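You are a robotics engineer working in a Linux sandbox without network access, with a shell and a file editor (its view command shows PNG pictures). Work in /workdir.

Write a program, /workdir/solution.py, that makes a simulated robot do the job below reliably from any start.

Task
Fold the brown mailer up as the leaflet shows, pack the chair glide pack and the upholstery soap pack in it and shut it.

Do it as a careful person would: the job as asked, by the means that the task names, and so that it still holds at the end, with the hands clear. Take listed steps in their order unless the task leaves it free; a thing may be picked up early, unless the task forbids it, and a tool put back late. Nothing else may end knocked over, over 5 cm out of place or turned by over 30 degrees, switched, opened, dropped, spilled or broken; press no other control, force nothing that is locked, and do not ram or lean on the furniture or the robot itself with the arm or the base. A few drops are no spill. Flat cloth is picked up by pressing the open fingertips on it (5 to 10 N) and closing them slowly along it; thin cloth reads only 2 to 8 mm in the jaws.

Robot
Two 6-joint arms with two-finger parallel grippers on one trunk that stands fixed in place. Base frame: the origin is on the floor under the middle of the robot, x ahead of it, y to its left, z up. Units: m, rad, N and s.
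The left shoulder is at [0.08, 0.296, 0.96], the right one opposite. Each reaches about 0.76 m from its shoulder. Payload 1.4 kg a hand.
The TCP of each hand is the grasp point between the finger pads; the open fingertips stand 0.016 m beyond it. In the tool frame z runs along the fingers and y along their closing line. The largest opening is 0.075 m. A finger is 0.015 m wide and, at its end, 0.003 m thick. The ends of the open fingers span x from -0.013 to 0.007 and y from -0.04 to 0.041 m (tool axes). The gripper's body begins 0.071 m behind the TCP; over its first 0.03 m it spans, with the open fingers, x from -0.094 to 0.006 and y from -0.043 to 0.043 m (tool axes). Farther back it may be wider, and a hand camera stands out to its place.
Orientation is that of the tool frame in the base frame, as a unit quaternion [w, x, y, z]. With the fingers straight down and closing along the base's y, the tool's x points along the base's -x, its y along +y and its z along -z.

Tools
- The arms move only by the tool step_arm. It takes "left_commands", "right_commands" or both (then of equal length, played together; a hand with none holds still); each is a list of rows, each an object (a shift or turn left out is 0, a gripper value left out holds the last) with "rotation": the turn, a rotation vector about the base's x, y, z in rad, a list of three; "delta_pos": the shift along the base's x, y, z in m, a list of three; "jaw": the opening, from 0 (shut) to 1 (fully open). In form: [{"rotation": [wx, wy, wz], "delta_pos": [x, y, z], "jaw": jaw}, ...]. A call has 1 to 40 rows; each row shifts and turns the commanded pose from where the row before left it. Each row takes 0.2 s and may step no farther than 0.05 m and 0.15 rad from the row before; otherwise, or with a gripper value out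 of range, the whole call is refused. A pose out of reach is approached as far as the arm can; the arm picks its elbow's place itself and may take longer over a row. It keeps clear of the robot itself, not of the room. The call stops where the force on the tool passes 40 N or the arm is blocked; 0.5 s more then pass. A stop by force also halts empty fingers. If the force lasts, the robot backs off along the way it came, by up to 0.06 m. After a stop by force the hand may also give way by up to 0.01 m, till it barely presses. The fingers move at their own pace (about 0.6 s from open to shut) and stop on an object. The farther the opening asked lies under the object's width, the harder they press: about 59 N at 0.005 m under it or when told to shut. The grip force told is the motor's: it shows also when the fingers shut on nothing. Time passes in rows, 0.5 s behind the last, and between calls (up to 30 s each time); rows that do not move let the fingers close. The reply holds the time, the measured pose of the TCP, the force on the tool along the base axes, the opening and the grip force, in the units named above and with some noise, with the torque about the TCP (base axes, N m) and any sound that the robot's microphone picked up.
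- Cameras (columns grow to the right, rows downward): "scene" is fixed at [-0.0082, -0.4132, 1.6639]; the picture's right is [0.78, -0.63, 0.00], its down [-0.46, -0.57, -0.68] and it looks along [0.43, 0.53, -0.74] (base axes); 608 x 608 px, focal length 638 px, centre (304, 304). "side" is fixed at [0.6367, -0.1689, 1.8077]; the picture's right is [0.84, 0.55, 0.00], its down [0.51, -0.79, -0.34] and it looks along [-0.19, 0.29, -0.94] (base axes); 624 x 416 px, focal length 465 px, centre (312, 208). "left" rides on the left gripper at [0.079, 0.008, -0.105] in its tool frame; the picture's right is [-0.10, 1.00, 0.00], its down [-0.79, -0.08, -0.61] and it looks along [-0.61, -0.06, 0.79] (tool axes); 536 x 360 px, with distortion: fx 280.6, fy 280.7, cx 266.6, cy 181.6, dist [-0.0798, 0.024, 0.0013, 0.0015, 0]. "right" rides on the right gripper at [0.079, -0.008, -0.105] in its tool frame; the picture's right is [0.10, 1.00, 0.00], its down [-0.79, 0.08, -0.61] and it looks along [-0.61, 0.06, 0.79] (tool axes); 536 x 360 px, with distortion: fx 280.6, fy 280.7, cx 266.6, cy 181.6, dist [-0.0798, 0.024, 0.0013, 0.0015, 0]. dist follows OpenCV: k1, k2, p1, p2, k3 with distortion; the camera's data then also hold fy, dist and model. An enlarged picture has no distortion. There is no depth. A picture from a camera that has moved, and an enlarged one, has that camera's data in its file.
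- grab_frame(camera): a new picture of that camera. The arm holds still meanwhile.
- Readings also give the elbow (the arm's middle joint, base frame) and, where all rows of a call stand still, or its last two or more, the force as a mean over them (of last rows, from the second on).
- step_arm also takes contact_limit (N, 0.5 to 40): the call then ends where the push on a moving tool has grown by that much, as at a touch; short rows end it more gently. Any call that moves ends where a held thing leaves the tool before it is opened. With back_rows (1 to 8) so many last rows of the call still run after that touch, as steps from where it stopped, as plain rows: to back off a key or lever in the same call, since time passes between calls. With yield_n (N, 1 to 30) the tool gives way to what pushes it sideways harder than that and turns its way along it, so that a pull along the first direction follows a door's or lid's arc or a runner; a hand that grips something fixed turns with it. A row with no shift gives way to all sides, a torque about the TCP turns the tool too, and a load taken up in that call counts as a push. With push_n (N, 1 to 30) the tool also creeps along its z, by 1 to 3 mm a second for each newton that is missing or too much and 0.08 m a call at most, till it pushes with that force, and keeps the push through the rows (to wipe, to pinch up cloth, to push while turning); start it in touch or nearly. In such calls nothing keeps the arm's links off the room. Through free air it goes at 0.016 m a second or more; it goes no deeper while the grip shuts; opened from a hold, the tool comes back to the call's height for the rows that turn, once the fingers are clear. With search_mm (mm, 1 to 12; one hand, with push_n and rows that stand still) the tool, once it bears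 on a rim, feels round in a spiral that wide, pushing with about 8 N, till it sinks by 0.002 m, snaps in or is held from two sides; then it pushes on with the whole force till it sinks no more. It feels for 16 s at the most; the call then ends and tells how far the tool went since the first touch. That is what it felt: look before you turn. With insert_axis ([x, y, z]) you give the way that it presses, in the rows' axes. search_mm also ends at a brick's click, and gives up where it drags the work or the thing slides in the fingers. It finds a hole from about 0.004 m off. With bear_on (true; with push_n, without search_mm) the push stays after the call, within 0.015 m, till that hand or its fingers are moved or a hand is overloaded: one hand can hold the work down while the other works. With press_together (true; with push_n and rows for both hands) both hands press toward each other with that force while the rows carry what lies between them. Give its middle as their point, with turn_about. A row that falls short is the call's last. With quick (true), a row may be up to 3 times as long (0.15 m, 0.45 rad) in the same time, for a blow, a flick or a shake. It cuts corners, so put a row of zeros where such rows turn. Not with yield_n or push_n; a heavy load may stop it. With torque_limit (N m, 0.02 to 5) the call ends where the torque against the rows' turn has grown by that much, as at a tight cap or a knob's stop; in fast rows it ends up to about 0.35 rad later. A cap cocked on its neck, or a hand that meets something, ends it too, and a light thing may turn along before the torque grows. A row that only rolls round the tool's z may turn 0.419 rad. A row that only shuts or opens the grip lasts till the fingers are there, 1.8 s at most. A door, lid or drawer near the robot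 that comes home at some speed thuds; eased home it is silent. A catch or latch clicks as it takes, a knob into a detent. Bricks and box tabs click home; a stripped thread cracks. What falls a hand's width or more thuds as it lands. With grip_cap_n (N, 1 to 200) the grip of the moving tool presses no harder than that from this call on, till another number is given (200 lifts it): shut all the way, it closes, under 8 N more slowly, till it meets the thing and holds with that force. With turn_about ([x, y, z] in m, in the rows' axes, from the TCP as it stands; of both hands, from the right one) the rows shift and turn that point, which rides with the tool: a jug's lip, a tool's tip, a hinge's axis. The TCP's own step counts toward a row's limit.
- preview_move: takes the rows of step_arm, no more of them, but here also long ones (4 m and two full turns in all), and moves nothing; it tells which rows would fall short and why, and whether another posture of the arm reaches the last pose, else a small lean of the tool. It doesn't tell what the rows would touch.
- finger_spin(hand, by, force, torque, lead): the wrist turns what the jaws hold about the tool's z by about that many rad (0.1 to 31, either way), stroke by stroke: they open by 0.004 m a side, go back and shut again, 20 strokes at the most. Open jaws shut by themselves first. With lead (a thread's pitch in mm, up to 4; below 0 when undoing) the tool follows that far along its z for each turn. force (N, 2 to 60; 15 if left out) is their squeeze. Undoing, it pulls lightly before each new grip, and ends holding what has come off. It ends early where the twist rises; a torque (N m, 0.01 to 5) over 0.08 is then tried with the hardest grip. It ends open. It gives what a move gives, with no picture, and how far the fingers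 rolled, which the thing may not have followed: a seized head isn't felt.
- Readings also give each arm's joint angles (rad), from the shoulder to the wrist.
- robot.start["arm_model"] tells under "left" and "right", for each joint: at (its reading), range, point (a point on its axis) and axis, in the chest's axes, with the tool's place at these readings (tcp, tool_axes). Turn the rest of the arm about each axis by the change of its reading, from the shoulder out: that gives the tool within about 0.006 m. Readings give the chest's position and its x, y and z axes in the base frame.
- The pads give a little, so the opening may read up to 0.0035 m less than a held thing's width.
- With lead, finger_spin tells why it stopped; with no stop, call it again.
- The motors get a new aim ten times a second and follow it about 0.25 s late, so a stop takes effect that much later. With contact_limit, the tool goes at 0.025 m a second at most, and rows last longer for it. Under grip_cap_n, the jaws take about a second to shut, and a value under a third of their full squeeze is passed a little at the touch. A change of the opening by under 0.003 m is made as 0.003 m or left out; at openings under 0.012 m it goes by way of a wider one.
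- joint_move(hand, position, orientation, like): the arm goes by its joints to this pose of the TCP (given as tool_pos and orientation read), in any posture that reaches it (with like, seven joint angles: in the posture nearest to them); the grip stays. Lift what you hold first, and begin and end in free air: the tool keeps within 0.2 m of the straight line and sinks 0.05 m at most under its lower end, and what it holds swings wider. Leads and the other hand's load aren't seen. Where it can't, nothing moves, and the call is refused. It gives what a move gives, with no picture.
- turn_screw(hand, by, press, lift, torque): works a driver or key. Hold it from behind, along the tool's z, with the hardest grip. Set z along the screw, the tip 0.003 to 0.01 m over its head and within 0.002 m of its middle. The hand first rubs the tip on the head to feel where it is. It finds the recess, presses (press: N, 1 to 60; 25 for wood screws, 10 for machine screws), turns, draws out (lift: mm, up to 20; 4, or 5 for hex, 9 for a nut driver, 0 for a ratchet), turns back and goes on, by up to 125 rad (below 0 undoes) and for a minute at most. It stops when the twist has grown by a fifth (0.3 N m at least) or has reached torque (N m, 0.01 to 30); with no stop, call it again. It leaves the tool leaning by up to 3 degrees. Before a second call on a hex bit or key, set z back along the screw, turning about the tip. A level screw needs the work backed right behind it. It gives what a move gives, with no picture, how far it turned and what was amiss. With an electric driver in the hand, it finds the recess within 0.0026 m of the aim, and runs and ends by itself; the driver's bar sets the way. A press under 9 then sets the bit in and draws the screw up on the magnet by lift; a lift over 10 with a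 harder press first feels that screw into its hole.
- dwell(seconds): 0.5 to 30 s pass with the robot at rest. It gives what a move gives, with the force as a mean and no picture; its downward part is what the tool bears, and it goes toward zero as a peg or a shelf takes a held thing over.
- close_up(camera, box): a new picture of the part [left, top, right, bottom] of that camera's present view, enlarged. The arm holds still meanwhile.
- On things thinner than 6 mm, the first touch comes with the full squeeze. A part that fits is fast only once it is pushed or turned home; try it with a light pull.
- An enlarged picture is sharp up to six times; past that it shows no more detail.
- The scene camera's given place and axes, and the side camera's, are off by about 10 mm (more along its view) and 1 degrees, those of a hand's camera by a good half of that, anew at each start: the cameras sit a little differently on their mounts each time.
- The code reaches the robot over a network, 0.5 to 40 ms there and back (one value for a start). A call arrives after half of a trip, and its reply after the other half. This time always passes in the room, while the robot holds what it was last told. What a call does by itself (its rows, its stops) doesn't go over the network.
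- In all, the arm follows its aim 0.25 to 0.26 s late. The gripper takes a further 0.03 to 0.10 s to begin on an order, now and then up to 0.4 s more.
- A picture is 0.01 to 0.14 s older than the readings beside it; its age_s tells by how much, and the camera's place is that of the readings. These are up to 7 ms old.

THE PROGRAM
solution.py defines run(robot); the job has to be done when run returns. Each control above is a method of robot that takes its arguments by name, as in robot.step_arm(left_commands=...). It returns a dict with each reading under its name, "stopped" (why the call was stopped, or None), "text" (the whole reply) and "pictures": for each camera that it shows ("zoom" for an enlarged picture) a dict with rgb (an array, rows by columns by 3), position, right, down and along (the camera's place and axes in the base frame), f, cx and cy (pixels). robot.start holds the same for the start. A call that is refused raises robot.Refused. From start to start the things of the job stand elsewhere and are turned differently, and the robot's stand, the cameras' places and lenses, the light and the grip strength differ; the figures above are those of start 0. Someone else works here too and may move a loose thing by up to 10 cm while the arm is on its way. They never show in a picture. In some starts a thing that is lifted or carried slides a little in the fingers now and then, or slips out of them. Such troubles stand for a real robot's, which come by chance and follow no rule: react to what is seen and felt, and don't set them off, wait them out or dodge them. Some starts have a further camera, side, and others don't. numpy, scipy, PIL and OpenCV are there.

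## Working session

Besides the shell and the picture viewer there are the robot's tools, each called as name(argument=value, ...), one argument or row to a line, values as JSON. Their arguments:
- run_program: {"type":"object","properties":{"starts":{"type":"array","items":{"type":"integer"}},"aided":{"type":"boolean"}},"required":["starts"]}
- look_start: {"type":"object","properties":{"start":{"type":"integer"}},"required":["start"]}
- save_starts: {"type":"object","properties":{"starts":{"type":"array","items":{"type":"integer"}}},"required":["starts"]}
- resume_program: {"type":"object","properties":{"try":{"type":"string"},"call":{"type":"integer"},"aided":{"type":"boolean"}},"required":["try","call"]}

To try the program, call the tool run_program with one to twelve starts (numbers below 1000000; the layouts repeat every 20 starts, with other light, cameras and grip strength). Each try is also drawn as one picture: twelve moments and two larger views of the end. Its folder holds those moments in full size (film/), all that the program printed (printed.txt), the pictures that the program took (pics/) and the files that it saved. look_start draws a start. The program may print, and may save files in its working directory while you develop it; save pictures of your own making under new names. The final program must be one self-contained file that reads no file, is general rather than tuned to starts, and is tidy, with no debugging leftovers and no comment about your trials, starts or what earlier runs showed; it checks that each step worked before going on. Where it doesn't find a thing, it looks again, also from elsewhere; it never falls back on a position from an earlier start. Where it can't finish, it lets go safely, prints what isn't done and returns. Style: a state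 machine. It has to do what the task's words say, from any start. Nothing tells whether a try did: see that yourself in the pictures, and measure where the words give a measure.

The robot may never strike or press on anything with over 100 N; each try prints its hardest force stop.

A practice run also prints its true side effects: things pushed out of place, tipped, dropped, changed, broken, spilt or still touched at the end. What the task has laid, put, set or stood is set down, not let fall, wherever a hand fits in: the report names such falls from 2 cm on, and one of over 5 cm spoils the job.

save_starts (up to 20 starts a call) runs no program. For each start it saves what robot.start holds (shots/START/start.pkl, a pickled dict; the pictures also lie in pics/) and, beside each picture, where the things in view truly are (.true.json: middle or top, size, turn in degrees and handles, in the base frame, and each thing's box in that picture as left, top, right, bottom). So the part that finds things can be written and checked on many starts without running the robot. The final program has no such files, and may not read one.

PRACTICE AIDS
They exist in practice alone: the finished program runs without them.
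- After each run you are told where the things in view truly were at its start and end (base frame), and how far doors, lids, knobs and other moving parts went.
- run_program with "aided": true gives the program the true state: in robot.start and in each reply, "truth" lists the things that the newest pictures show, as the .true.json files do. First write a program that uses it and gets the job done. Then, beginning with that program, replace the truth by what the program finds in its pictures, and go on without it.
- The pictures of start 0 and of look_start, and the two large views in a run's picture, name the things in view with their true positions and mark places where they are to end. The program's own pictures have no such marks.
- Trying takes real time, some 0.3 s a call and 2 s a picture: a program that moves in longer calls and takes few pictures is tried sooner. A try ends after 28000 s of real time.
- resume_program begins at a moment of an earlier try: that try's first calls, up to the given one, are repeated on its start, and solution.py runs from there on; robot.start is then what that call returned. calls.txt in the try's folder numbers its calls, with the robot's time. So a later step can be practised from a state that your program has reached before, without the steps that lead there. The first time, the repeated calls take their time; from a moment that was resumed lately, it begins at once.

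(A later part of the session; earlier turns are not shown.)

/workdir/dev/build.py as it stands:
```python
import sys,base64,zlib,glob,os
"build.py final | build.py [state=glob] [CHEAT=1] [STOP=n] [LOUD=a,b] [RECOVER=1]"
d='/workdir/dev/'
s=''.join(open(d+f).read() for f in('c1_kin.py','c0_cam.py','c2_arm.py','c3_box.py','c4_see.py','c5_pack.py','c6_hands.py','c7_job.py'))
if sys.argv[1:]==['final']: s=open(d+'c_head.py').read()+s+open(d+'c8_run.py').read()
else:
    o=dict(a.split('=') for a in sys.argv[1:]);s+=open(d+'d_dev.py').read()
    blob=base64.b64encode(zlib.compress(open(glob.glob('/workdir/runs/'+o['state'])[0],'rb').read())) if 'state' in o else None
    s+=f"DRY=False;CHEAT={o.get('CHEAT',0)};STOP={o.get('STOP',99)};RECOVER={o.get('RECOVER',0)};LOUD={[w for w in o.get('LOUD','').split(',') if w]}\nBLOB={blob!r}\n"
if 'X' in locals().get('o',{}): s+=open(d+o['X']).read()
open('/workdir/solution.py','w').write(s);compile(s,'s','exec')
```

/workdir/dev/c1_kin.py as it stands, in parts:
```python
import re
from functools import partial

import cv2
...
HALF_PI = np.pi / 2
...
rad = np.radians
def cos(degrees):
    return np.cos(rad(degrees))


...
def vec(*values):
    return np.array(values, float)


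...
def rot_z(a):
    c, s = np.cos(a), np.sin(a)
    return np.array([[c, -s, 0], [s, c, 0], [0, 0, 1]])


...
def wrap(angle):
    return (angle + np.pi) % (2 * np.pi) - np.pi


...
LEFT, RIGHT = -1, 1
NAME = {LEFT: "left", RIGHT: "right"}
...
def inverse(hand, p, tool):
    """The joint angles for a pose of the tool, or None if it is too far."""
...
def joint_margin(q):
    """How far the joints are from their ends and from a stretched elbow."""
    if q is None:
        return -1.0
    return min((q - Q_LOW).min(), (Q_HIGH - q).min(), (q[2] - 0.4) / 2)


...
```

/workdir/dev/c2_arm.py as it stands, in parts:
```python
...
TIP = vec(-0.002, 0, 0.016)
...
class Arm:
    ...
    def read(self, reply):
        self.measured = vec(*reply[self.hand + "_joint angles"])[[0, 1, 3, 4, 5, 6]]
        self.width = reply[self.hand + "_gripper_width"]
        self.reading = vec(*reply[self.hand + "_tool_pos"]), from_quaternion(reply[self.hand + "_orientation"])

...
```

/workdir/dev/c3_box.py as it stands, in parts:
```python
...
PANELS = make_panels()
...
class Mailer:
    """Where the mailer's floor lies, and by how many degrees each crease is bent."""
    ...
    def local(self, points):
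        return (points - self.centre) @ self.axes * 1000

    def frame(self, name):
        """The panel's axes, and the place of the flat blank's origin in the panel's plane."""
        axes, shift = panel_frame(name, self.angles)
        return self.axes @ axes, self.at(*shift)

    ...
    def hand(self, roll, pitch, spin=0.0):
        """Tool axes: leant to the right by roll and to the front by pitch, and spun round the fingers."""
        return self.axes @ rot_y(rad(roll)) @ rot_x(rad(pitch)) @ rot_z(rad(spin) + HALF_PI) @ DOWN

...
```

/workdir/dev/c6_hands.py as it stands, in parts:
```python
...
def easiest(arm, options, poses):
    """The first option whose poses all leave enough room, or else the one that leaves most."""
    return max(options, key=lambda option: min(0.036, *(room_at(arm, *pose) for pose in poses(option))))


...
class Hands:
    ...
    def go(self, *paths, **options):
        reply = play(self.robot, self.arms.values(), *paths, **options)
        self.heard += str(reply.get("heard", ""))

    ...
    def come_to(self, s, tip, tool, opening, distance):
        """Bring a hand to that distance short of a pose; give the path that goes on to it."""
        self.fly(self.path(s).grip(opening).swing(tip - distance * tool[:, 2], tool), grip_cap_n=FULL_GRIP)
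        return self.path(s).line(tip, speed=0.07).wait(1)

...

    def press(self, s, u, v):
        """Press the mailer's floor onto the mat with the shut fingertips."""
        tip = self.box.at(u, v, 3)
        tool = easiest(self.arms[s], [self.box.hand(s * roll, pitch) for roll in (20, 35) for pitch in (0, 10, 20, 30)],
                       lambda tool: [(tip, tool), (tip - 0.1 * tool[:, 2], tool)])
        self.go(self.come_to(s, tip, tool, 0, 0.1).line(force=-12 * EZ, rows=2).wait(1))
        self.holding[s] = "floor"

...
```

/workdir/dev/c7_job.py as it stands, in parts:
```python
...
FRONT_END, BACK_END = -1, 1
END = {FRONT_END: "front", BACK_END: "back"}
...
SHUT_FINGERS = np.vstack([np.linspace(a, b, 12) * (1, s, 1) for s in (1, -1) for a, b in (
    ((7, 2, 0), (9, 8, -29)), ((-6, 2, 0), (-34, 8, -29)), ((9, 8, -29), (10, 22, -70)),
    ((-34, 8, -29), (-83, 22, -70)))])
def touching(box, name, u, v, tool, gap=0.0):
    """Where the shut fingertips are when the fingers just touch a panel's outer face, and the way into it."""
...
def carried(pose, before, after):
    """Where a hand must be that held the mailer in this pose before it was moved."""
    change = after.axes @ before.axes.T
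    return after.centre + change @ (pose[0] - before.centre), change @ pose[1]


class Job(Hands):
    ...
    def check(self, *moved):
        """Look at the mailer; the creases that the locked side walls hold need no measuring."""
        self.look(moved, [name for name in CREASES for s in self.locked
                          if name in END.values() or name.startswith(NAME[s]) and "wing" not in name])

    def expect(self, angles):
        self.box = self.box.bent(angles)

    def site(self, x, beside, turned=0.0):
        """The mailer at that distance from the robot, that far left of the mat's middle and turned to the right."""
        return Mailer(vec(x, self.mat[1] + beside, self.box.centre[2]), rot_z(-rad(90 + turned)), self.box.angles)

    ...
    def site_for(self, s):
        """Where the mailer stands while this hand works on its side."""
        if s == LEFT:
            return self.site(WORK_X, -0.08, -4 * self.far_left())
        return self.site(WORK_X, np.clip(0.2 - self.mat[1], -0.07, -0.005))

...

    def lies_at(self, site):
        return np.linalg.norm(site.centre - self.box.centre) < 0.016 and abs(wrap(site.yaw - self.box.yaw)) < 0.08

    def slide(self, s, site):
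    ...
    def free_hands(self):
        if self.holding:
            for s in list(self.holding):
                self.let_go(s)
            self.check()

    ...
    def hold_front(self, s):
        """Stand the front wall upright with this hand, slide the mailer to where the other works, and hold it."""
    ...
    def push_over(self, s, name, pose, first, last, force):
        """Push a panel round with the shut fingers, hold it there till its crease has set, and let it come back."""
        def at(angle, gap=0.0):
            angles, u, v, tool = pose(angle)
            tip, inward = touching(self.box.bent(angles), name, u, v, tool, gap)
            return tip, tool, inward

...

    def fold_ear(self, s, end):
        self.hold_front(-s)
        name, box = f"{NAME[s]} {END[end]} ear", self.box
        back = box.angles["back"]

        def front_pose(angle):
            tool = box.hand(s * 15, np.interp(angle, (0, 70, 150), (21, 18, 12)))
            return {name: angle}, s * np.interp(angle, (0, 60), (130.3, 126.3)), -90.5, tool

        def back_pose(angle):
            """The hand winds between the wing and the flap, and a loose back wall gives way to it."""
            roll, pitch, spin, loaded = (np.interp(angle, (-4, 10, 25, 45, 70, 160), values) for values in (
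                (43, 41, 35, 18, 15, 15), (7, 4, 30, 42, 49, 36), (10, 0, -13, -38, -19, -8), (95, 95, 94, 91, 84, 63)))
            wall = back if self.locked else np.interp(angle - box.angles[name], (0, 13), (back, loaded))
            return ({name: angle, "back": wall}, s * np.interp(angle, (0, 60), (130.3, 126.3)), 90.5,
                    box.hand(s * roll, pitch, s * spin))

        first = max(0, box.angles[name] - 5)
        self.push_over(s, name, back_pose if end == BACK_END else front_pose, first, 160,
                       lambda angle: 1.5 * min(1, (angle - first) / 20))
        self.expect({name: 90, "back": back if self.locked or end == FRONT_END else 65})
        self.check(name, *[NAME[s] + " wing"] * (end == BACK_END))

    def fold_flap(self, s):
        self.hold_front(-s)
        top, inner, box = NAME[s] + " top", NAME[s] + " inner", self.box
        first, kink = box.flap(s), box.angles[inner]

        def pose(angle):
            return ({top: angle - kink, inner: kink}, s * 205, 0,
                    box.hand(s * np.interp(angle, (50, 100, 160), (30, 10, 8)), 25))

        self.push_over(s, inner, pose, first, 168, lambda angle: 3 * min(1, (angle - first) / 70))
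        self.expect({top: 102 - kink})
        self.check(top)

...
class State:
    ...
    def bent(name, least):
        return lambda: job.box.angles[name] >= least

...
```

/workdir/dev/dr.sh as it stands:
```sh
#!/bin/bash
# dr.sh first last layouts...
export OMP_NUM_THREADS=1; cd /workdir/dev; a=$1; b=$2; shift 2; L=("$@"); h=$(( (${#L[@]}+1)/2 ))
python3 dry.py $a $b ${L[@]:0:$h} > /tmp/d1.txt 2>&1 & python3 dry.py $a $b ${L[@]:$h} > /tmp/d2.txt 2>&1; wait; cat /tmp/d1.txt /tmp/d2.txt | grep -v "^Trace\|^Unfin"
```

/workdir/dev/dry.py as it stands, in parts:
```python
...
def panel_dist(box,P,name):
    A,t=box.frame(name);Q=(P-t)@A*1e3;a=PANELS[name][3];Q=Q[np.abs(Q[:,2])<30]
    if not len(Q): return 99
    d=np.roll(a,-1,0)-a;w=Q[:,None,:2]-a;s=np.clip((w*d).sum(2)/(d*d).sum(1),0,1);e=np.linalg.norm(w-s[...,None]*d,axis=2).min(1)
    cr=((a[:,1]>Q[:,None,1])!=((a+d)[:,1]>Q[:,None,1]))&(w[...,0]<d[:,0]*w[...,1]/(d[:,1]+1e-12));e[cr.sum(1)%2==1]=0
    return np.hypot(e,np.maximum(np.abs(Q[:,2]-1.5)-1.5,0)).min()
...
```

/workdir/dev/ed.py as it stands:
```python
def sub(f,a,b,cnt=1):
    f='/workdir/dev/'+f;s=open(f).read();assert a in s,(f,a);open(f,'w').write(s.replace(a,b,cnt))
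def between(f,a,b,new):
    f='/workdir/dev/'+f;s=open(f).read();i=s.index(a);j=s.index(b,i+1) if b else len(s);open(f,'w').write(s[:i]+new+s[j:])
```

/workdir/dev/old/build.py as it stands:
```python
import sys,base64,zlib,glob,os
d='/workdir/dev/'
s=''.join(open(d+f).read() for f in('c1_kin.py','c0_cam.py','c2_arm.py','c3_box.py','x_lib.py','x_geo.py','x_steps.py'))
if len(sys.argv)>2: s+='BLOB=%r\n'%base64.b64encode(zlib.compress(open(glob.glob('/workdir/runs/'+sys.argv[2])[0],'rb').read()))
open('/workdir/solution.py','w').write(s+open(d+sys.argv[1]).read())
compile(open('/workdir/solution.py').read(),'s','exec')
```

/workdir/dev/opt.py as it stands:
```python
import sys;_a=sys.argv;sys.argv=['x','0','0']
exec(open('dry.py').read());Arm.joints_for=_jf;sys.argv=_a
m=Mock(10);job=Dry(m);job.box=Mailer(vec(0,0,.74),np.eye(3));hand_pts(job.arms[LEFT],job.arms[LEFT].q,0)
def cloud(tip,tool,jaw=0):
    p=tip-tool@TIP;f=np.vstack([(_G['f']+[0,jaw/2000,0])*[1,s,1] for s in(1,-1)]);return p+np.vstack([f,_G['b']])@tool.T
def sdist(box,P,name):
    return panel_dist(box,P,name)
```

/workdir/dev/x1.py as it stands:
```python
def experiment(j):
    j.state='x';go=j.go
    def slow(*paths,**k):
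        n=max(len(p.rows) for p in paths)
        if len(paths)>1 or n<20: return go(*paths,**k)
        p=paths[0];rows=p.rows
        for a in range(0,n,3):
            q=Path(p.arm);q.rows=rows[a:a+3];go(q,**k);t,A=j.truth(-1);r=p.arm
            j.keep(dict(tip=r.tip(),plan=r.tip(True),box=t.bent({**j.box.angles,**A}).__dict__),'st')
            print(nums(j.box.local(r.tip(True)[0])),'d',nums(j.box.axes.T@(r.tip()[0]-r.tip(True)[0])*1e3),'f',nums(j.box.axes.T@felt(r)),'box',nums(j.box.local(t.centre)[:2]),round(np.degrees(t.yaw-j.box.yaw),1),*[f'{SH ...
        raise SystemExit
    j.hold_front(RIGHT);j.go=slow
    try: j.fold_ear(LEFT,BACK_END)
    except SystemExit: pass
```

View /workdir/runs/074_start10/film.png

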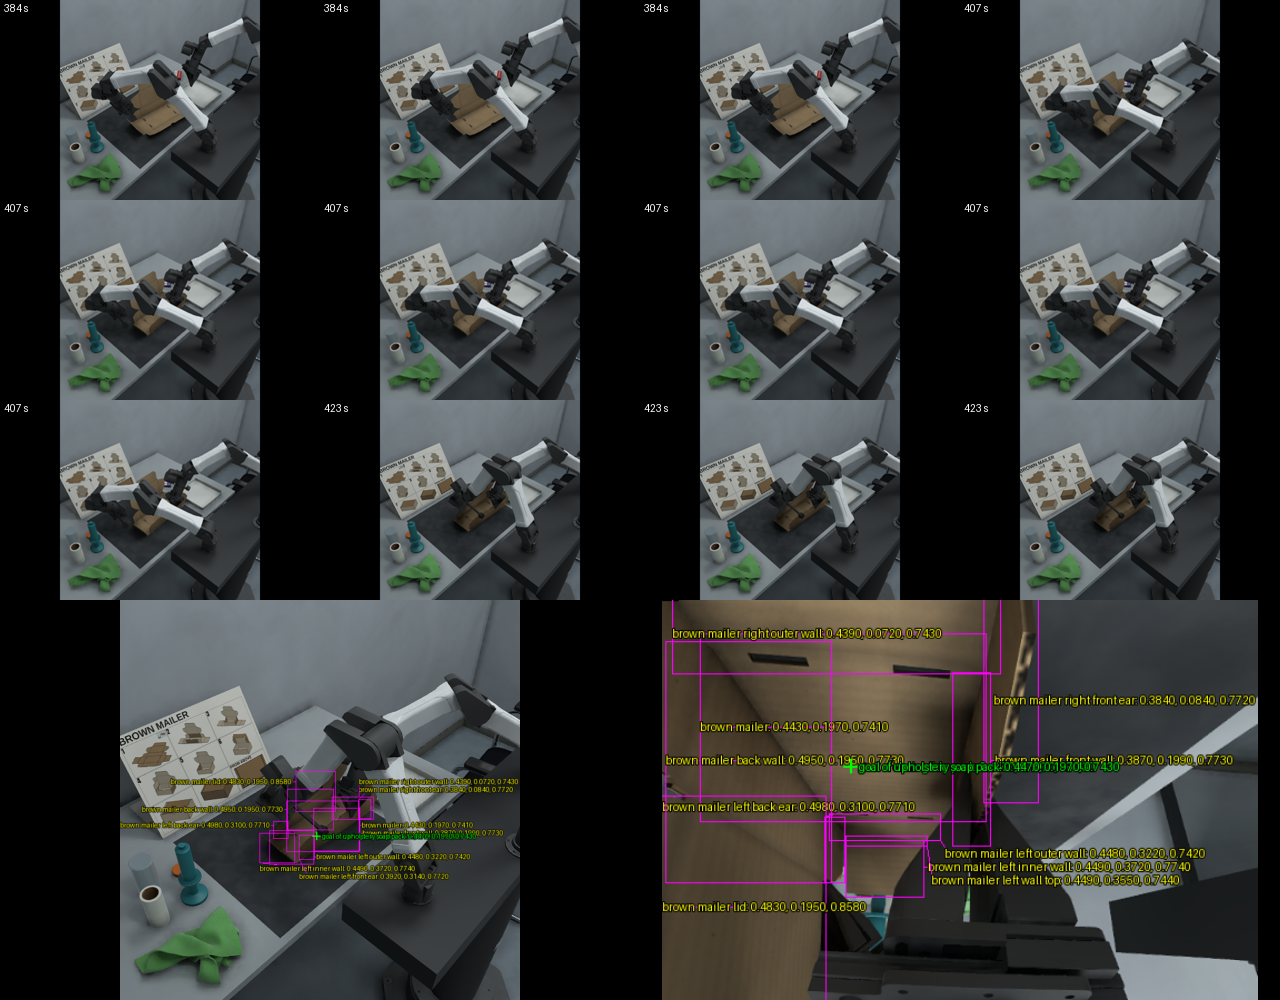

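```bash
cd /workdir/dev; cat > t3.py <<'E'
exec(open('opt.py').read())
s=LEFT;name='left back ear'
base=Mailer(vec(.425,.1,.74),rot_z(-HALF_PI)).bent({'back':80,'front':90,'left top':50,'left inner':12})
sites=[Mailer(vec(.425,.018,.74),rot_z(-HALF_PI)),Mailer(vec(.438,.222,.74),rot_z(-HALF_PI+rad(4)))]
holder=cKDTree(cloud(base.at(50,-56.5,29.5),base.hand(29,0,90)))
F=np.vstack([_G['f']*[1,k,1] for k in(1,-1)])[::2];H=np.vstack([F,_G['b']])
def ev(angle,roll,pitch,spin,v):
    tool=base.hand(s*roll,pitch,s*spin);u=np.interp(angle,(0,60),(130.3,126.3))
    b=base.bent({name:angle,'back':85});axes=b.frame(name)[0];pts=SHUT_FINGERS@(axes.T@tool).T+(s*u,v,0);o=PANELS[name][3].astype(np.float32)
    over=np.array([cv2.pointPolygonTest(o,(p[0],p[1]),False)>=0 for p in pts]);pts=pts[over];w=np.exp((pts[:,2]-pts[:,2].max())/1.0);c=w@pts/w.sum()
    h,lever=c[1]-56.5,abs(c[0])-90.3
    give=15*h/max(lever,15)*cos(angle)*np.clip(angle/12,0,1)*(1+.001*angle);D={}
    for dB in(-5,5):
        b=base.bent({name:angle,'back':min(80+max(give,-22)+dB,93)});tip,_=touching(b,name,s*u,v,tool,8*(angle<0));Q=tip-tool@TIP+H@tool.T
        for n,bonus in(('left wing',0),('lid',0),('left inner',7),('left front ear',4),('front',4)): D[n]=min(D.get(n,99),panel_dist(b,Q,n)+bonus)
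    D['holder']=1e3*holder.query(Q[::2],distance_upper_bound=.08)[0].min();D['floor']=1e3*(Q[:,2].min()-.743)+8
    for st in sites:
        t,T=carried((tip-.04*tool[:,2]*(angle<0),tool),base,st);q=inverse('left',t-T@TIP,T)
        D['reach']=min(D.get('reach',99),1e3*min(.3*joint_margin(q),(t+T@vec(.08,0,-.12))[0]-.2))
    D['jam']=14+2*(9-give)+max(0,angle-35)*.5
    return D,give,h
KN=(-4,10,25,45,70,160)
def sched(x,a): return [np.interp(a,KN,r) for r in x]
AA=(-4,0,5,10,15,20,25,30,37,45,52,60,70,90,120,160)
def cost(x,show=False):
    o=[ev(a,*sched(x,a)) for a in AA]
    if show:
        for a,w in zip(AA,o): print(a,np.round(sched(x,a)),{k:round(d) for k,d in w[0].items() if d<24},round(w[1]),round(w[2]))
    return sum(np.exp(-min(d,28)/6) for w in o for d in w[0].values())+.0006*np.abs(np.diff(x,axis=1)).sum()+10*np.maximum(x[3]-92,0).sum()
x=np.array([[(40,38,36,30,18,15),(7,5,15,30,45,36),(0,0,-10,-20,-19,-8),(76,76,76,80,88,90)],[(40,38,36,30,18,15),(7,5,15,30,45,36),(-30,-30,-30,-40,-30,-8),(76,76,76,80,88,90)]][int(sys.argv[1])],float);c=cost(x)
for st in(6,3):
  for _ in range(3):
    for i in range(4):
        for k in range(6):
            for d in(st,-st):
                y=x.copy();y[i,k]+=d*(1,1,1.5,.7)[i];cy=cost(y)
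                if cy<c: x,c=y,cy;break
print(x,c);cost(x,True)
E
export OMP_NUM_THREADS=1; python3 t3.py 0 > /tmp/o0 & python3 t3.py 1 > /tmp/o1; wait; cat /tmp/o0 /tmp/o1
```

```text
[[ 49.   47.   57.   30.   18.    9. ]
 [  7.   -1.    3.   30.   42.   33. ]
 [ 18.   27.   26.  -24.5 -32.5 -26. ]
 [ 90.7  82.3  73.9  90.5  90.1  83.7]] 3.8543569522572407
-4 [49.  7. 18. 91.] {} 0 43
0 [48.  5. 21. 88.] {'left inner': 20} 0 43
5 [48.  2. 24. 85.] {'left wing': 24, 'left inner': 15, 'jam': 23} 5 37
10 [47. -1. 27. 82.] {'left wing': 21, 'left inner': 11, 'jam': 16} 8 31
15 [50.  0. 27. 80.] {'left inner': 7, 'jam': 15} 8 27
20 [54.  2. 26. 77.] {'left inner': 7, 'floor': 22, 'jam': 18} 7 23
25 [57.  3. 26. 74.] {'left inner': 7, 'floor': 20, 'jam': 21} 6 18
30 [50. 10. 13. 78.] {'left inner': 7, 'jam': 17} 7 25
37 [41. 19. -4. 84.] {'left wing': 21, 'left inner': 12, 'jam': 14} 10 36
45 [ 30.  30. -24.  90.] {'left wing': 21, 'left inner': 17, 'jam': 15} 11 43
52 [ 27.  33. -27.  90.] {'left wing': 22, 'left inner': 20, 'jam': 21} 10 43
60 [ 23.  37. -29.  90.] {'left wing': 23, 'left inner': 23} 8 42
70 [ 18.  42. -32.  90.] {} 5 43
90 [ 16.  40. -31.  89.] {} 0 36
120 [ 13.  37. -29.  87.] {} -6 30
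160 [  9.  33. -26.  84.] {'left wing': 23, 'lid': 20, 'front': 23} -25 44
[[ 40.   29.   51.   24.   15.    9. ]
 [  4.   -7.    9.   36.   45.   33. ]
 [-48.  -39.  -30.  -31.  -30.  -26. ]
 [ 90.7  80.2  71.8  88.4  90.1  83.7]] 3.9190078409895404
-4 [ 40.   4. -48.  91.] {} 0 45
0 [ 37.   1. -45.  88.] {'left wing': 22, 'left inner': 23} 0 42
5 [ 33.  -3. -42.  84.] {'left wing': 19, 'left inner': 22, 'jam': 21} 5 40
10 [ 29.  -7. -39.  80.] {'left wing': 16, 'left inner': 23, 'jam': 13} 10 35
15 [ 36.  -2. -36.  77.] {'left wing': 17, 'left inner': 10, 'jam': 13} 9 28
20 [ 44.   4. -33.  75.] {'left inner': 7, 'floor': 21, 'jam': 17} 8 23
25 [ 51.   9. -30.  72.] {'left inner': 7, 'floor': 17, 'jam': 20} 6 19
30 [ 44.  16. -30.  76.] {'left inner': 7, 'floor': 23, 'jam': 16} 8 26
37 [ 35.  25. -31.  82.] {'left inner': 7, 'jam': 12} 10 38
45 [ 24.  36. -31.  88.] {'left wing': 23, 'left inner': 17, 'jam': 15} 11 44
52 [ 21.  39. -31.  89.] {'left inner': 20, 'jam': 22} 9 44
60 [ 19.  41. -30.  89.] {'left inner': 23} 7 43
70 [ 15.  45. -30.  90.] {} 5 42
90 [ 14.  42. -29.  89.] {} 0 36
120 [ 12.  38. -28.  87.] {} -6 30
160 [  9.  33. -26.  84.] {'left wing': 23, 'lid': 20, 'front': 23} -25 44
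```

```bash
cd /workdir/dev; cat > t3.py <<'E'
exec(open('opt.py').read())
s=LEFT;name='left back ear'
base=Mailer(vec(.425,.1,.74),rot_z(-HALF_PI)).bent({'back':80,'front':90,'left top':50,'left inner':12})
for roll,pitch in((20,20),(15,15),(20,25)):
    T=base.hand(roll,pitch);Q=cloud(base.at(15,0,3),T);L=base.local(Q);k=(L[:,1]-56.5-(L[:,2]-1.5)/np.tan(rad(82))+1.5);print(roll,pitch,'v',-k.max(),L[k.argmax()])
sites=[Mailer(vec(.425,.018,.74),rot_z(-HALF_PI)),Mailer(vec(.43,.222,.74),rot_z(-HALF_PI-rad(9)))]
holder=cKDTree(cloud(base.at(15,12,3),base.hand(20,20)))
F=np.vstack([_G['f']*[1,k,1] for k in(1,-1)])[::2];H=np.vstack([F,_G['b']])
def ev(angle,roll,pitch,spin,v=90.5):
    tool=base.hand(s*roll,pitch,s*spin);u=np.interp(angle,(0,60),(130.3,126.3));D={}
    for B in(np.interp(angle,(70,160),(77,60)),91):
        b=base.bent({name:angle,'back':B});tip,_=touching(b,name,s*u,v,tool,8*(angle<0));Q=tip-tool@TIP+H@tool.T
        for n,bonus in(('left wing',0),('lid',0),('left inner',7),('left front ear',4),('front',4)): D[n]=min(D.get(n,99),panel_dist(b,Q,n)+bonus)
        if B<90:
          for st in sites:
            t,T=carried((tip-.04*tool[:,2]*(angle<0),tool),base,st);q=inverse('left',t-T@TIP,T)
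            D['reach']=min(D.get('reach',99),1e3*min(.3*joint_margin(q),(t+T@vec(.08,0,-.12))[0]-.2))
    D['holder']=1e3*holder.query(Q[::2],distance_upper_bound=.08)[0].min()
    over=np.degrees(np.arcsin(-(base.bent({name:angle,'back':90}).frame(name)[0][:,2]@tool[:,2])));D['over']=20+(25-over)*.7
    return D,over
KN=(-4,10,25,45,70,160)
def sched(x,a): return [np.interp(a,KN,r) for r in x]
AA=(-4,0,5,10,15,20,25,30,37,45,52,60,70,90,120,160)
def cost(x,show=False):
    o=[ev(a,*sched(x,a)) for a in AA]
    if show:
        for a,w in zip(AA,o): print(a,np.round(sched(x,a)),{k:round(d) for k,d in w[0].items() if d<26},round(w[1]))
    return sum(np.exp(-min(d,30)/6) for w in o for d in w[0].values())+.0004*np.abs(np.diff(x,axis=1)).sum()
x=np.array([[(42,40,36,28,21,24),(12,14,23,34,42,40),(0,0,0,0,0,0)],[(43, 41, 35, 18, 15, 15), (12, 12, 25, 38, 45, 36), (10, 0, -13, -38, -19, -8)]][int(sys.argv[1])],float);c=cost(x)
for st in(6,3):
  for _ in range(3):
    for i in range(3):
        for k in range(6):
            for d in(st,-st):
                y=x.copy();y[i,k]+=d*(1,1,1.5,.7)[i];cy=cost(y)
                if cy<c: x,c=y,cy;break
print(x,c);cost(x,True)
E
export OMP_NUM_THREADS=1; python3 t3.py 0 > /tmp/o0 & python3 t3.py 1 > /tmp/o1; wait; cat /tmp/o0 /tmp/o1
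```

```text
20 20 v 11.400230260806138 [94.13  56.696 94.684]
15 15 v 1.939217036535803 [84.448 66.348 96.043]
20 25 v 22.066273304265692 [69.679 45.218 88.905]
[[ 42.   40.   36.   34.   15.   15. ]
 [ 15.   11.   26.   31.   48.   55. ]
 [ 18.   -9.  -13.5 -13.5 -13.5   0. ]] 2.5068631751302366
-4 [42. 15. 18.] {'left wing': 14, 'left inner': 20, 'reach': 25, 'over': 25} 18
0 [41. 14. 10.] {'left wing': 18, 'left inner': 15} 14
5 [41. 12.  1.] {'left wing': 19, 'left inner': 13} 9
10 [40. 11. -9.] {'left wing': 19, 'left inner': 15} 4
15 [ 39.  16. -10.] {'left wing': 19, 'left inner': 16} 6
20 [ 37.  21. -12.] {'left wing': 20, 'left inner': 16} 8
25 [ 36.  26. -14.] {'left wing': 23, 'left inner': 17} 10
30 [ 36.  27. -14.] {'left wing': 23, 'left inner': 18} 8
37 [ 35.  29. -14.] {'left wing': 24, 'left inner': 19} 5
45 [ 34.  31. -14.] {'left wing': 24, 'left inner': 16} 1
52 [ 29.  36. -14.] {'left wing': 20, 'left inner': 16} 3
60 [ 23.  41. -14.] {'left wing': 17, 'left inner': 21} 5
70 [ 15.  48. -14.] {'left wing': 22} 5
90 [ 15.  50. -10.] {'left front ear': 18} -10
120 [15. 52. -6.] {'left front ear': 14, 'front': 20} -32
160 [15. 55.  0.] {'left wing': 20, 'lid': 16, 'left front ear': 19, 'front': 11} -55
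20 20 v 11.400230260806138 [94.13  56.696 94.684]
15 15 v 1.939217036535803 [84.448 66.348 96.043]
20 25 v 22.066273304265692 [69.679 45.218 88.905]
[[ 43.   38.   35.   15.   18.   15. ]
 [ 18.    9.   28.   41.   48.   51. ]
 [ 14.5  -9.  -13.  -42.5  -1.   -3.5]] 2.4234158084414164
-4 [43. 18. 14.] {'left wing': 17, 'left inner': 16, 'over': 23} 21
0 [42. 15.  8.] {'left wing': 18, 'left inner': 14} 15
5 [40. 12. -1.] {'left wing': 18, 'left inner': 14} 9
10 [38.  9. -9.] {'left wing': 15, 'left inner': 18, 'reach': 26} 3
15 [ 37.  15. -10.] {'left wing': 16, 'left inner': 18} 6
20 [ 36.  22. -12.] {'left wing': 18, 'left inner': 18} 9
25 [ 35.  28. -13.] {'left wing': 22, 'left inner': 18} 12
30 [ 30.  31. -20.] {'left wing': 21, 'left inner': 19} 14
37 [ 23.  36. -31.] {'left wing': 22, 'left inner': 20} 16
45 [ 15.  41. -42.] {'left inner': 21, 'over': 24} 19
52 [ 16.  43. -31.] {'left wing': 25, 'left inner': 24} 15
60 [ 17.  45. -18.] {'left wing': 18, 'left inner': 25} 10
70 [18. 48. -1.] {'left wing': 24} 3
90 [17. 49. -2.] {'left front ear': 21, 'front': 25} -11
120 [16. 50. -2.] {'left front ear': 18, 'front': 23} -33
160 [15. 51. -4.] {'left wing': 17, 'lid': 14, 'left front ear': 21, 'front': 9} -52
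```

```bash
cd /workdir/dev; cat > e.py <<'E'
from ed import *
between('c7_job.py','''    def fold_ear(self, s, end):''','''    def fold_flap(self, s):''','''    def brace_back(self, s):
        """Press the floor with this hand so that its body keeps the loose back wall from tipping forward."""
        if not self.lies_at(self.site_for(-s), 3):
            self.hold_front(s)
        if self.holding.get(s) != "floor":
            self.free_hands()
            self.press(s, s * 3, 10, [(20, 20)])

    def fold_ear(self, s, end):
        if end == BACK_END and not self.locked:
            self.brace_back(-s)
        else:
            self.hold_front(-s)
        name, box = f"{NAME[s]} {END[end]} ear", self.box
        back = box.angles["back"]

        def front_pose(angle):
            tool = box.hand(s * 15, np.interp(angle, (0, 70, 150), (21, 18, 12)))
            return {name: angle}, s * np.interp(angle, (0, 60), (130.3, 126.3)), -90.5, tool

        def back_pose(angle):
            """The hand winds between the wing and the flap, and a loose back wall gives way to it."""
            roll, pitch, spin, loaded = (np.interp(angle, (-4, 10, 25, 45, 70, 160), values) for values in (
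                (42, 40, 36, 32, 16, 18), (14, 11, 26, 32, 46, 45), (12, -8, -13, -14, -13, 0), (85, 85, 85, 85, 83, 63)))
            wall = back if self.locked else np.interp(angle - box.angles[name], (0, 10), (back, loaded))
            return ({name: angle, "back": wall}, s * np.interp(angle, (0, 60), (130.3, 126.3)), 90.5,
                    box.hand(s * roll, pitch, s * spin))

        first = max(0, box.angles[name] - 5)
        self.push_over(s, name, back_pose if end == BACK_END else front_pose, first, 160,
                       lambda angle: 1.5 * min(1, (angle - first) / 20))
        self.expect({name: 90, "back": back if self.locked or end == FRONT_END else 65})
        self.check(name, *[NAME[s] + " wing"] * (end == BACK_END))

''')
sub('c7_job.py','''    def lies_at(self, site):
        return np.linalg.norm(site.centre - self.box.centre) < 0.016 and abs(wrap(site.yaw - self.box.yaw)) < 0.08
''','''    def lies_at(self, site, slack=1.0):
        return (np.linalg.norm(site.centre - self.box.centre) < 0.016 * np.sqrt(slack)
                and abs(wrap(site.yaw - self.box.yaw)) < 0.08 * slack)
''')
sub('c7_job.py','self.lies_at(self.site_for(-s), 3)','self.lies_at(self.site_for(-s), 4)')
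between('c6_hands.py','    def press(self, s, u, v):','        self.go(self.come_to(s, tip, tool, 0, 0.1)','''    def press(self, s, u, v, leans=tuple(product((20, 35), (0, 10, 20, 30)))):
        """Press the mailer's floor onto the mat with the shut fingertips."""
        tip = self.box.at(u, v, 3)
        tool = easiest(self.arms[s], [self.box.hand(s * roll, pitch) for roll, pitch in leans],
                       lambda tool: [(tip, tool), (tip - 0.1 * tool[:, 2], tool)])
''')
sub('c1_kin.py','from functools import partial','from functools import partial\nfrom itertools import product')
sub('x1.py','j.hold_front(RIGHT);','j.brace_back(RIGHT);')
E
python3 e.py; head -20 c1_kin.py; python3 build.py;  ./dr.sh 7 13 3 10 9 20 21 23;  python3 build.py state='066*/123.state' X=x1.py
```

```text
import re
from functools import partial
from itertools import product

import cv2
import numpy as np
from scipy.linalg import block_diag
from scipy.ndimage import map_coordinates
from scipy.spatial.transform import Rotation

# ---------------------------------------------------------------- geometry

HALF_PI = np.pi / 2
EX, EY, EZ = np.eye(3)
DOWN = np.diag([-1.0, 1.0, -1.0])
rad = np.radians


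def cos(degrees):
    return np.cos(rad(degrees))
3 [0.382 0.098] 534 s [7] hands=-3 
      
10 [0.486 0.294] 532 s [7] hands=0 [8] r:plate=7 l:plate=10 
      [7]press:1061:rfar=-5 [8]let_go:1075:rJ3=14
9 [0.534 0.146] 528 s [7] hands=-3 
      
20 [0.382 0.294] 523 s [7] hands=0 [8] r:plate=7 l:plate=10 
      [7]press:1061:rfar=-5 [8]let_go:1075:rJ3=14
21 [0.52  0.294] 537 s [7] hands=0 [8] r:plate=7 l:plate=10 
      [7]press:1061:rfar=-5 [8]let_go:1075:rJ3=14
23 [0.534 0.22 ] 530 s [7] hands=-3 
      
```

resume_program(
  try="066_start10",
  call=123,
  aided=true,
)

```text
start 10: the program crashed; ended at 388 s after 1 calls; force stops 0; side effects: none; picture: runs/075_start10/film.png
truly, at the start (base frame, m): brown mailer middle [0.357, 0.26, 0.741], turned -91.0 degrees; chair glide pack middle [0.608, -0.143, 0.749], turned 125.0 degrees; brown mailer inside top [0.361, 0.26, 0.743], turned -91.0 degrees; upholstery soap pack middle [0.599, -0.032, 0.749], turned 128.0 degrees; brown mailer left outer wall middle [0.358, 0.385, 0.741], turned to -0.0 degrees (shut 90.0, open 0.0); brown mailer left front ear middle [0.271, 0.376, 0.741], turned to -0.0 degrees (shut 90.0, open 0.0); brown mailer left wall top middle [0.358, 0.42, 0.741], turned to 0.0 degrees (shut 90.0, open 0.0); brown mailer front wall middle [0.269, 0.261, 0.741], turned to 0.0 degrees (shut 90.0, open 0.0); brown mailer left back ear middle [0.444, 0.374, 0.741], turned to 0.0 degrees (shut 90.0, open 0.0); brown mailer back wall middle [0.445, 0.259, 0.741], turned to -0.0 degrees (shut 90.0, open 0.0); brown mailer left inner wall middle [0.359, 0.454, 0.741], turned to 0.0 degrees (shut 90.0, open 0.0); brown mailer left lid wing middle [0.532, 0.363, 0.741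], turned to 0.0 degrees (shut 90.0, open 0.0); brown mailer right outer wall middle [0.355, 0.135, 0.741], turned to -0.0 degrees (shut 90.0, open 0.0); brown mailer lid middle [0.531, 0.258, 0.741], turned to -0.0 degrees (shut 90.0, open 0.0); brown mailer right front ear middle [0.269, 0.146, 0.741], turned to -0.0 degrees (shut 90.0, open 0.0); brown mailer right back ear middle [0.442, 0.144, 0.741], turned to 0.0 degrees (shut 90.0, open 0.0)
truly, at the end (base frame, m): brown mailer middle [0.428, 0.226, 0.742], turned -98.0 degrees; chair glide pack middle [0.608, -0.143, 0.749], turned 125.0 degrees; brown mailer inside top [0.432, 0.226, 0.743], turned -98.0 degrees; upholstery soap pack middle [0.599, -0.032, 0.749], turned 128.0 degrees; brown mailer front wall middle [0.345, 0.238, 0.756], turned to 28.6 degrees (shut 90.0, open 0.0); brown mailer lid middle [0.5, 0.216, 0.858], turned to 1.1 degrees (shut 90.0, open 0.0); brown mailer left inner wall middle [0.451, 0.399, 0.774], turned to 9.6 degrees (shut 90.0, open 0.0); brown mailer back wall middle [0.488, 0.218, 0.773], turned to 81.5 degrees (shut 90.0, open 0.0); brown mailer right lid wing middle [0.486, 0.112, 0.859], turned to 0.1 degrees (shut 90.0, open 0.0); brown mailer right front ear middle [0.33, 0.123, 0.756], turned to 1.3 degrees (shut 90.0, open 0.0); brown mailer left lid wing middle [0.514, 0.321, 0.859], turned to 0.2 degrees (shut 90.0, open 0.0); brown mailer right outer wall middle [0.411, 0.102, 0.742], turned to 0.0 degrees (shut 90.0, open 0.0); brown mailer right back ear middle [0.473, 0.104, 0.771], turned to -1.3 degrees (shut 90.0, open 0.0); brown mailer left wall top middle [0.449, 0.383, 0.744], turned to 52.5 degrees (shut 90.0, open 0.0); brown mailer tuck flap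 middle [0.51, 0.215, 0.94], turned to 0.0 degrees (shut 90.0, open 0.0); brown mailer right wall top middle [0.406, 0.068, 0.742], turned to 6.5 degrees (shut 90.0, open 0.0)
truly, parts that move: brown mailer left outer wall turns from 90 (shut) to 0 (open) degrees: -0 at the start, -0 to -0 on the way, -0 at the end; brown mailer left front ear turns from 90 (shut) to 0 (open) degrees: -0 at the start, -0 to 1.3 on the way, 1.3 at the end; brown mailer left wall top turns from 90 (shut) to 0 (open) degrees: 0 at the start, 0 to 52.5 on the way, 52.5 at the end; brown mailer front wall turns from 90 (shut) to 0 (open) degrees: 0 at the start, 0 to 28.6 on the way, 28.6 at the end; brown mailer left back ear turns from 90 (shut) to 0 (open) degrees: 0 at the start, -1.3 to 0 on the way, -1.3 at the end; brown mailer back wall turns from 90 (shut) to 0 (open) degrees: -0 at the start, -0 to 81.5 on the way, 81.5 at the end; brown mailer left inner wall turns from 90 (shut) to 0 (open) degrees: 0 at the start, 0 to 9.6 on the way, 9.6 at the end; brown mailer left lid wing turns from 90 (shut) to 0 (open) degrees: 0 at the start, 0 to 0.2 on the way, 0.2 at the end
Traceback (most recent call last):
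  File "solution.py", line 1924, in run
    if 'experiment' in globals(): return experiment(job)
                                         ~~~~~~~~~~^^^^^
  File "solution.py", line 1942, in experiment
    j.brace_back(RIGHT);j.go=slow
    ~~~~~~~~~~~~^^^^^^^
  File "solution.py", line 1468, in brace_back
    self.press(s, s * 3, 10, [(20, 20)])
    ~~~~~~~~~~^^^^^^^^^^^^^^^^^^^^^^^^^^
  File "solution.py", line 1061, in press
    self.go(self.come_to(s, tip, tool, 0, 0.1).line(force=-12 * EZ, rows=2).wait(1))
            ~~~~~~~~~~~~^^^^^^^^^^^^^^^^^^^^^^
  File "solution.py", line 1033, in come_to
    return self.path(s).line(tip, speed=0.07).wait(1)
           ~~~~~~~~~~~~~~~~~^^^^^^^^^^^^^^^^^
  File "solution.py", line 421, in line
    raise Unfinished(f"a place is out of the {self.arm.hand} hand's reach: {tip} {q}")
<run_path>.Unfinished: a place is out of the right hand's reach: [0.439 0.221 0.744] [0.927 1.425 0.353 0.898 1.693 1.095]
```

```bash
cd /workdir/dev; cat > t4.py <<'E'
exec(open('opt.py').read())
base=Mailer(vec(.425,.1,.74),rot_z(-HALF_PI)).bent({'back':82,'front':29})
sites=[Mailer(vec(.425,.018,.74),rot_z(-HALF_PI)),Mailer(vec(.43,.228,.74),rot_z(-HALF_PI-rad(9)))]
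L=[]
for angle in(70,100,130,160):
    r,p,sp=(np.interp(angle,(-4,10,25,45,70,160),v) for v in((42,40,36,32,16,18),(14,11,26,32,46,45),(12,-8,-13,-14,-13,0)))
    T=base.hand(-r,p,-sp);tip,_=touching(base.bent({'left back ear':angle,'back':np.interp(angle,(70,160),(83,63))}),'left back ear',-126.3,90.5,T);L.append(cloud(tip,T))
tl=cKDTree(np.vstack(L))
for u in(20,35,50):
  for roll,pitch,spin in((20,20,0),(30,20,0),(20,30,0),(30,30,0),(30,15,20),(30,25,20)):
    T=base.hand(roll,pitch,spin)
    for v in range(-20,54):
        Q=cloud(base.at(u,v,3),T);d=[panel_dist(base,Q,n) for n in('lid','right wing')]
        if min(d)<.5: break
    o=[]
    for st in sites:
        for off in(0,.1):
            t,R=carried((base.at(u,v,3)-off*T[:,2],T),base,st);o.append(round(300*joint_margin(inverse('right',t-R@TIP,R))))
    print(u,roll,pitch,spin,'v',v,np.round(d),'reach',o,'hands',round(1e3*tl.query(Q)[0].min()),[round(panel_dist(base,Q,n)) for n in('front','right front ear','right back ear')])
E
python3 t4.py
```

```text
20 20 20 0 v 11 [1. 0.] reach [207, 230, 13, 88] hands 28 [29, 43, 27]
20 30 20 0 v 10 [2. 0.] reach [226, 255, 95, 155] hands 49 [22, 30, 12]
20 20 30 0 v 31 [0. 2.] reach [222, 255, 43, 110] hands 28 [5, 38, 29]
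20 30 30 0 v 30 [1. 0.] reach [239, 238, 105, 168] hands 46 [0, 28, 13]
20 30 15 20 v -7 [0. 0.] reach [220, 243, 76, 137] hands 44 [22, 20, 28]
20 30 25 20 v 14 [3. 0.] reach [233, 261, 90, 153] hands 41 [2, 1, 33]
35 20 20 0 v 11 [2. 0.] reach [214, 236, 54, 107] hands 42 [29, 34, 17]
35 30 20 0 v 10 [3. 0.] reach [232, 259, 113, 168] hands 63 [22, 23, 8]
35 20 30 0 v 31 [1. 0.] reach [228, 261, 72, 127] hands 42 [5, 24, 17]
35 30 30 0 v 30 [2. 0.] reach [245, 229, 123, 181] hands 60 [0, 15, 6]
35 30 15 20 v -7 [6. 0.] reach [226, 247, 97, 151] hands 59 [30, 21, 29]
35 30 25 20 v 14 [6. 0.] reach [239, 252, 109, 167] hands 56 [8, 2, 28]
50 20 20 0 v 12 [2. 0.] reach [219, 240, 79, 123] hands 57 [28, 30, 11]
50 30 20 0 v 11 [3. 0.] reach [236, 262, 129, 179] hands 78 [23, 23, 8]
50 20 30 0 v 31 [2. 0.] reach [235, 263, 95, 143] hands 56 [5, 10, 8]
50 30 30 0 v 30 [3. 0.] reach [250, 220, 138, 193] hands 75 [0, 3, 6]
50 30 15 20 v -7 [11.  0.] reach [231, 251, 115, 164] hands 73 [37, 25, 21]
50 30 25 20 v 14 [10.  0.] reach [245, 243, 126, 179] hands 71 [14, 5, 19]
```

```bash
cd /workdir/dev; sed -i 's/self.press(s, s \* 3, 10, \[(20, 20)\])/self.press(s, s * 30, 10, [(25, 20)])/' c7_job.py; python3 build.py;  ./dr.sh 7 8 3 10 9 23;  python3 build.py state='066*/123.state' X=x1.py
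```

```text
3 [0.382 0.098] 350 s  
      
10 [0.486 0.294] 347 s  
      
9 [0.534 0.146] 345 s  
      
23 [0.534 0.22 ] 347 s  
      
```

resume_program(
  try="066_start10",
  call=123,
  aided=true,
)

```text
start 10: the program ran to its end; ended at 408 s after 16 calls; force stops 0; side effects: mailer is still touched; mailer left back ear is still touched; picture: runs/076_start10/film.png
truly, at the start (base frame, m): brown mailer middle [0.357, 0.26, 0.741], turned -91.0 degrees; chair glide pack middle [0.608, -0.143, 0.749], turned 125.0 degrees; brown mailer inside top [0.361, 0.26, 0.743], turned -91.0 degrees; upholstery soap pack middle [0.599, -0.032, 0.749], turned 128.0 degrees; brown mailer left outer wall middle [0.358, 0.385, 0.741], turned to -0.0 degrees (shut 90.0, open 0.0); brown mailer left front ear middle [0.271, 0.376, 0.741], turned to -0.0 degrees (shut 90.0, open 0.0); brown mailer left wall top middle [0.358, 0.42, 0.741], turned to 0.0 degrees (shut 90.0, open 0.0); brown mailer front wall middle [0.269, 0.261, 0.741], turned to 0.0 degrees (shut 90.0, open 0.0); brown mailer left back ear middle [0.444, 0.374, 0.741], turned to 0.0 degrees (shut 90.0, open 0.0); brown mailer back wall middle [0.445, 0.259, 0.741], turned to -0.0 degrees (shut 90.0, open 0.0); brown mailer left inner wall middle [0.359, 0.454, 0.741], turned to 0.0 degrees (shut 90.0, open 0.0); brown mailer left lid wing middle [0.532, 0.363, 0.741], turned to 0.0 degrees (shut 90.0, open 0.0); brown mailer right outer wall middle [0.355, 0.135, 0.741], turned to -0.0 degrees (shut 90.0, open 0.0); brown mailer lid middle [0.531, 0.258, 0.741], turned to -0.0 degrees (shut 90.0, open 0.0); brown mailer right front ear middle [0.269, 0.146, 0.741],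 turned to -0.0 degrees (shut 90.0, open 0.0); brown mailer right back ear middle [0.442, 0.144, 0.741], turned to 0.0 degrees (shut 90.0, open 0.0)
truly, at the end (base frame, m): brown mailer middle [0.429, 0.227, 0.741], turned -98.0 degrees; chair glide pack middle [0.608, -0.143, 0.749], turned 125.0 degrees; brown mailer inside top [0.433, 0.227, 0.743], turned -98.0 degrees; upholstery soap pack middle [0.599, -0.032, 0.749], turned 128.0 degrees; brown mailer left back ear middle [0.501, 0.285, 0.772], turned to 156.2 degrees (shut 90.0, open 0.0); brown mailer back wall middle [0.502, 0.218, 0.768], turned to 57.6 degrees (shut 90.0, open 0.0); brown mailer right outer wall middle [0.412, 0.104, 0.741], turned to 0.0 degrees (shut 90.0, open 0.0); brown mailer front wall middle [0.346, 0.239, 0.756], turned to 28.5 degrees (shut 90.0, open 0.0); brown mailer left outer wall middle [0.446, 0.351, 0.742], turned to 0.0 degrees (shut 90.0, open 0.0); brown mailer left lid wing middle [0.562, 0.316, 0.841], turned to 0.2 degrees (shut 90.0, open 0.0); brown mailer lid middle [0.548, 0.212, 0.841], turned to -0.2 degrees (shut 90.0, open 0.0); brown mailer right back ear middle [0.486, 0.104, 0.767], turned to -1.3 degrees (shut 90.0, open 0.0); brown mailer right front ear middle [0.332, 0.125, 0.756], turned to 1.2 degrees (shut 90.0, open 0.0); brown mailer left wall top middle [0.45, 0.385, 0.744], turned to 52.3 degrees (shut 90.0, open 0.0); brown mailer left inner wall middle [0.452, 0.401, 0.774], turned to 9.6 degrees (shut 90.0, open 0.0); brown mailer right wall top middle [0.408, 0.069, 0.742], turned to 6.4 degrees (shut 90.0, open 0.0)
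truly, parts that move: brown mailer left outer wall turns from 90 (shut) to 0 (open) degrees: -0 at the start, -0 to -0 on the way, 0 at the end; brown mailer left front ear turns from 90 (shut) to 0 (open) degrees: -0 at the start, -0 to 1.3 on the way, 1.2 at the end; brown mailer left wall top turns from 90 (shut) to 0 (open) degrees: 0 at the start, 0 to 52.5 on the way, 52.3 at the end; brown mailer front wall turns from 90 (shut) to 0 (open) degrees: 0 at the start, 0 to 28.6 on the way, 28.5 at the end; brown mailer left back ear turns from 90 (shut) to 0 (open) degrees: 0 at the start, -1.3 to 156.2 on the way, 156.2 at the end; brown mailer back wall turns from 90 (shut) to 0 (open) degrees: -0 at the start, -0 to 81.5 on the way, 57.6 at the end; brown mailer left inner wall turns from 90 (shut) to 0 (open) degrees: 0 at the start, 0 to 9.6 on the way, 9.6 at the end; brown mailer left lid wing turns from 90 (shut) to 0 (open) degrees: 0 at the start, 0 to 0.2 on the way, 0.2 at the end
(-128,90,30) d (2,-3,-2) f (-1,1,0) box (-1,0) -0.2 B=79 L=1 lbe=1 lw=0
(-130,79,32) d (2,1,-3) f (-1,0,1) box (-1,0) -0.2 B=79 L=1 lbe=2 lw=0
(-131,65,35) d (5,-2,-2) f (-1,0,1) box (-1,0) -0.2 B=79 L=1 lbe=21 lw=0
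(-131,58,36) d (8,-7,-1) f (-1,1,0) box (-2,0) -0.2 B=79 L=0 lbe=40 lw=0
(-128,48,36) d (9,-6,-1) f (-0,0,-0) box (-2,0) -0.2 B=79 L=0 lbe=53 lw=0
(-124,40,37) d (7,-7,-1) f (0,1,-1) box (-2,0) -0.2 B=79 L=0 lbe=63 lw=0
(-119,35,38) d (7,-5,-2) f (0,0,0) box (-2,0) -0.2 B=79 L=0 lbe=71 lw=0
(-105,28,40) d (5,-4,-3) f (1,0,0) box (-2,0) -0.2 B=79 L=0 lbe=86 lw=0
(-88,30,43) d (2,-1,-2) f (1,-1,1) box (-2,0) -0.2 B=74 L=0 lbe=107 lw=0
(-73,38,44) d (1,-0,0) f (1,1,-0) box (-2,0) -0.2 B=69 L=-0 lbe=126 lw=0
(-63,49,42) d (-0,-1,1) f (1,2,-2) box (-1,0) -0.2 B=62 L=-0 lbe=142 lw=0
(-58,58,39) d (-1,1,2) f (0,1,-1) box (-1,0) -0.2 B=58 L=-0 lbe=156 lw=0
(-58,58,39) d (-1,1,2) f (0,1,-1) box (-1,0) -0.2 B=58 L=-0 lbe=156 lw=0
```

```bash
cd /workdir/dev; sed -i 's/(85, 85, 85, 85, 83, 63)/(81, 81, 81, 81, 80, 60)/' c7_job.py; python3 build.py state='066*/123.state' LOUD=lock,pack,wing,tuck,shut
```

```text
(no output)
```

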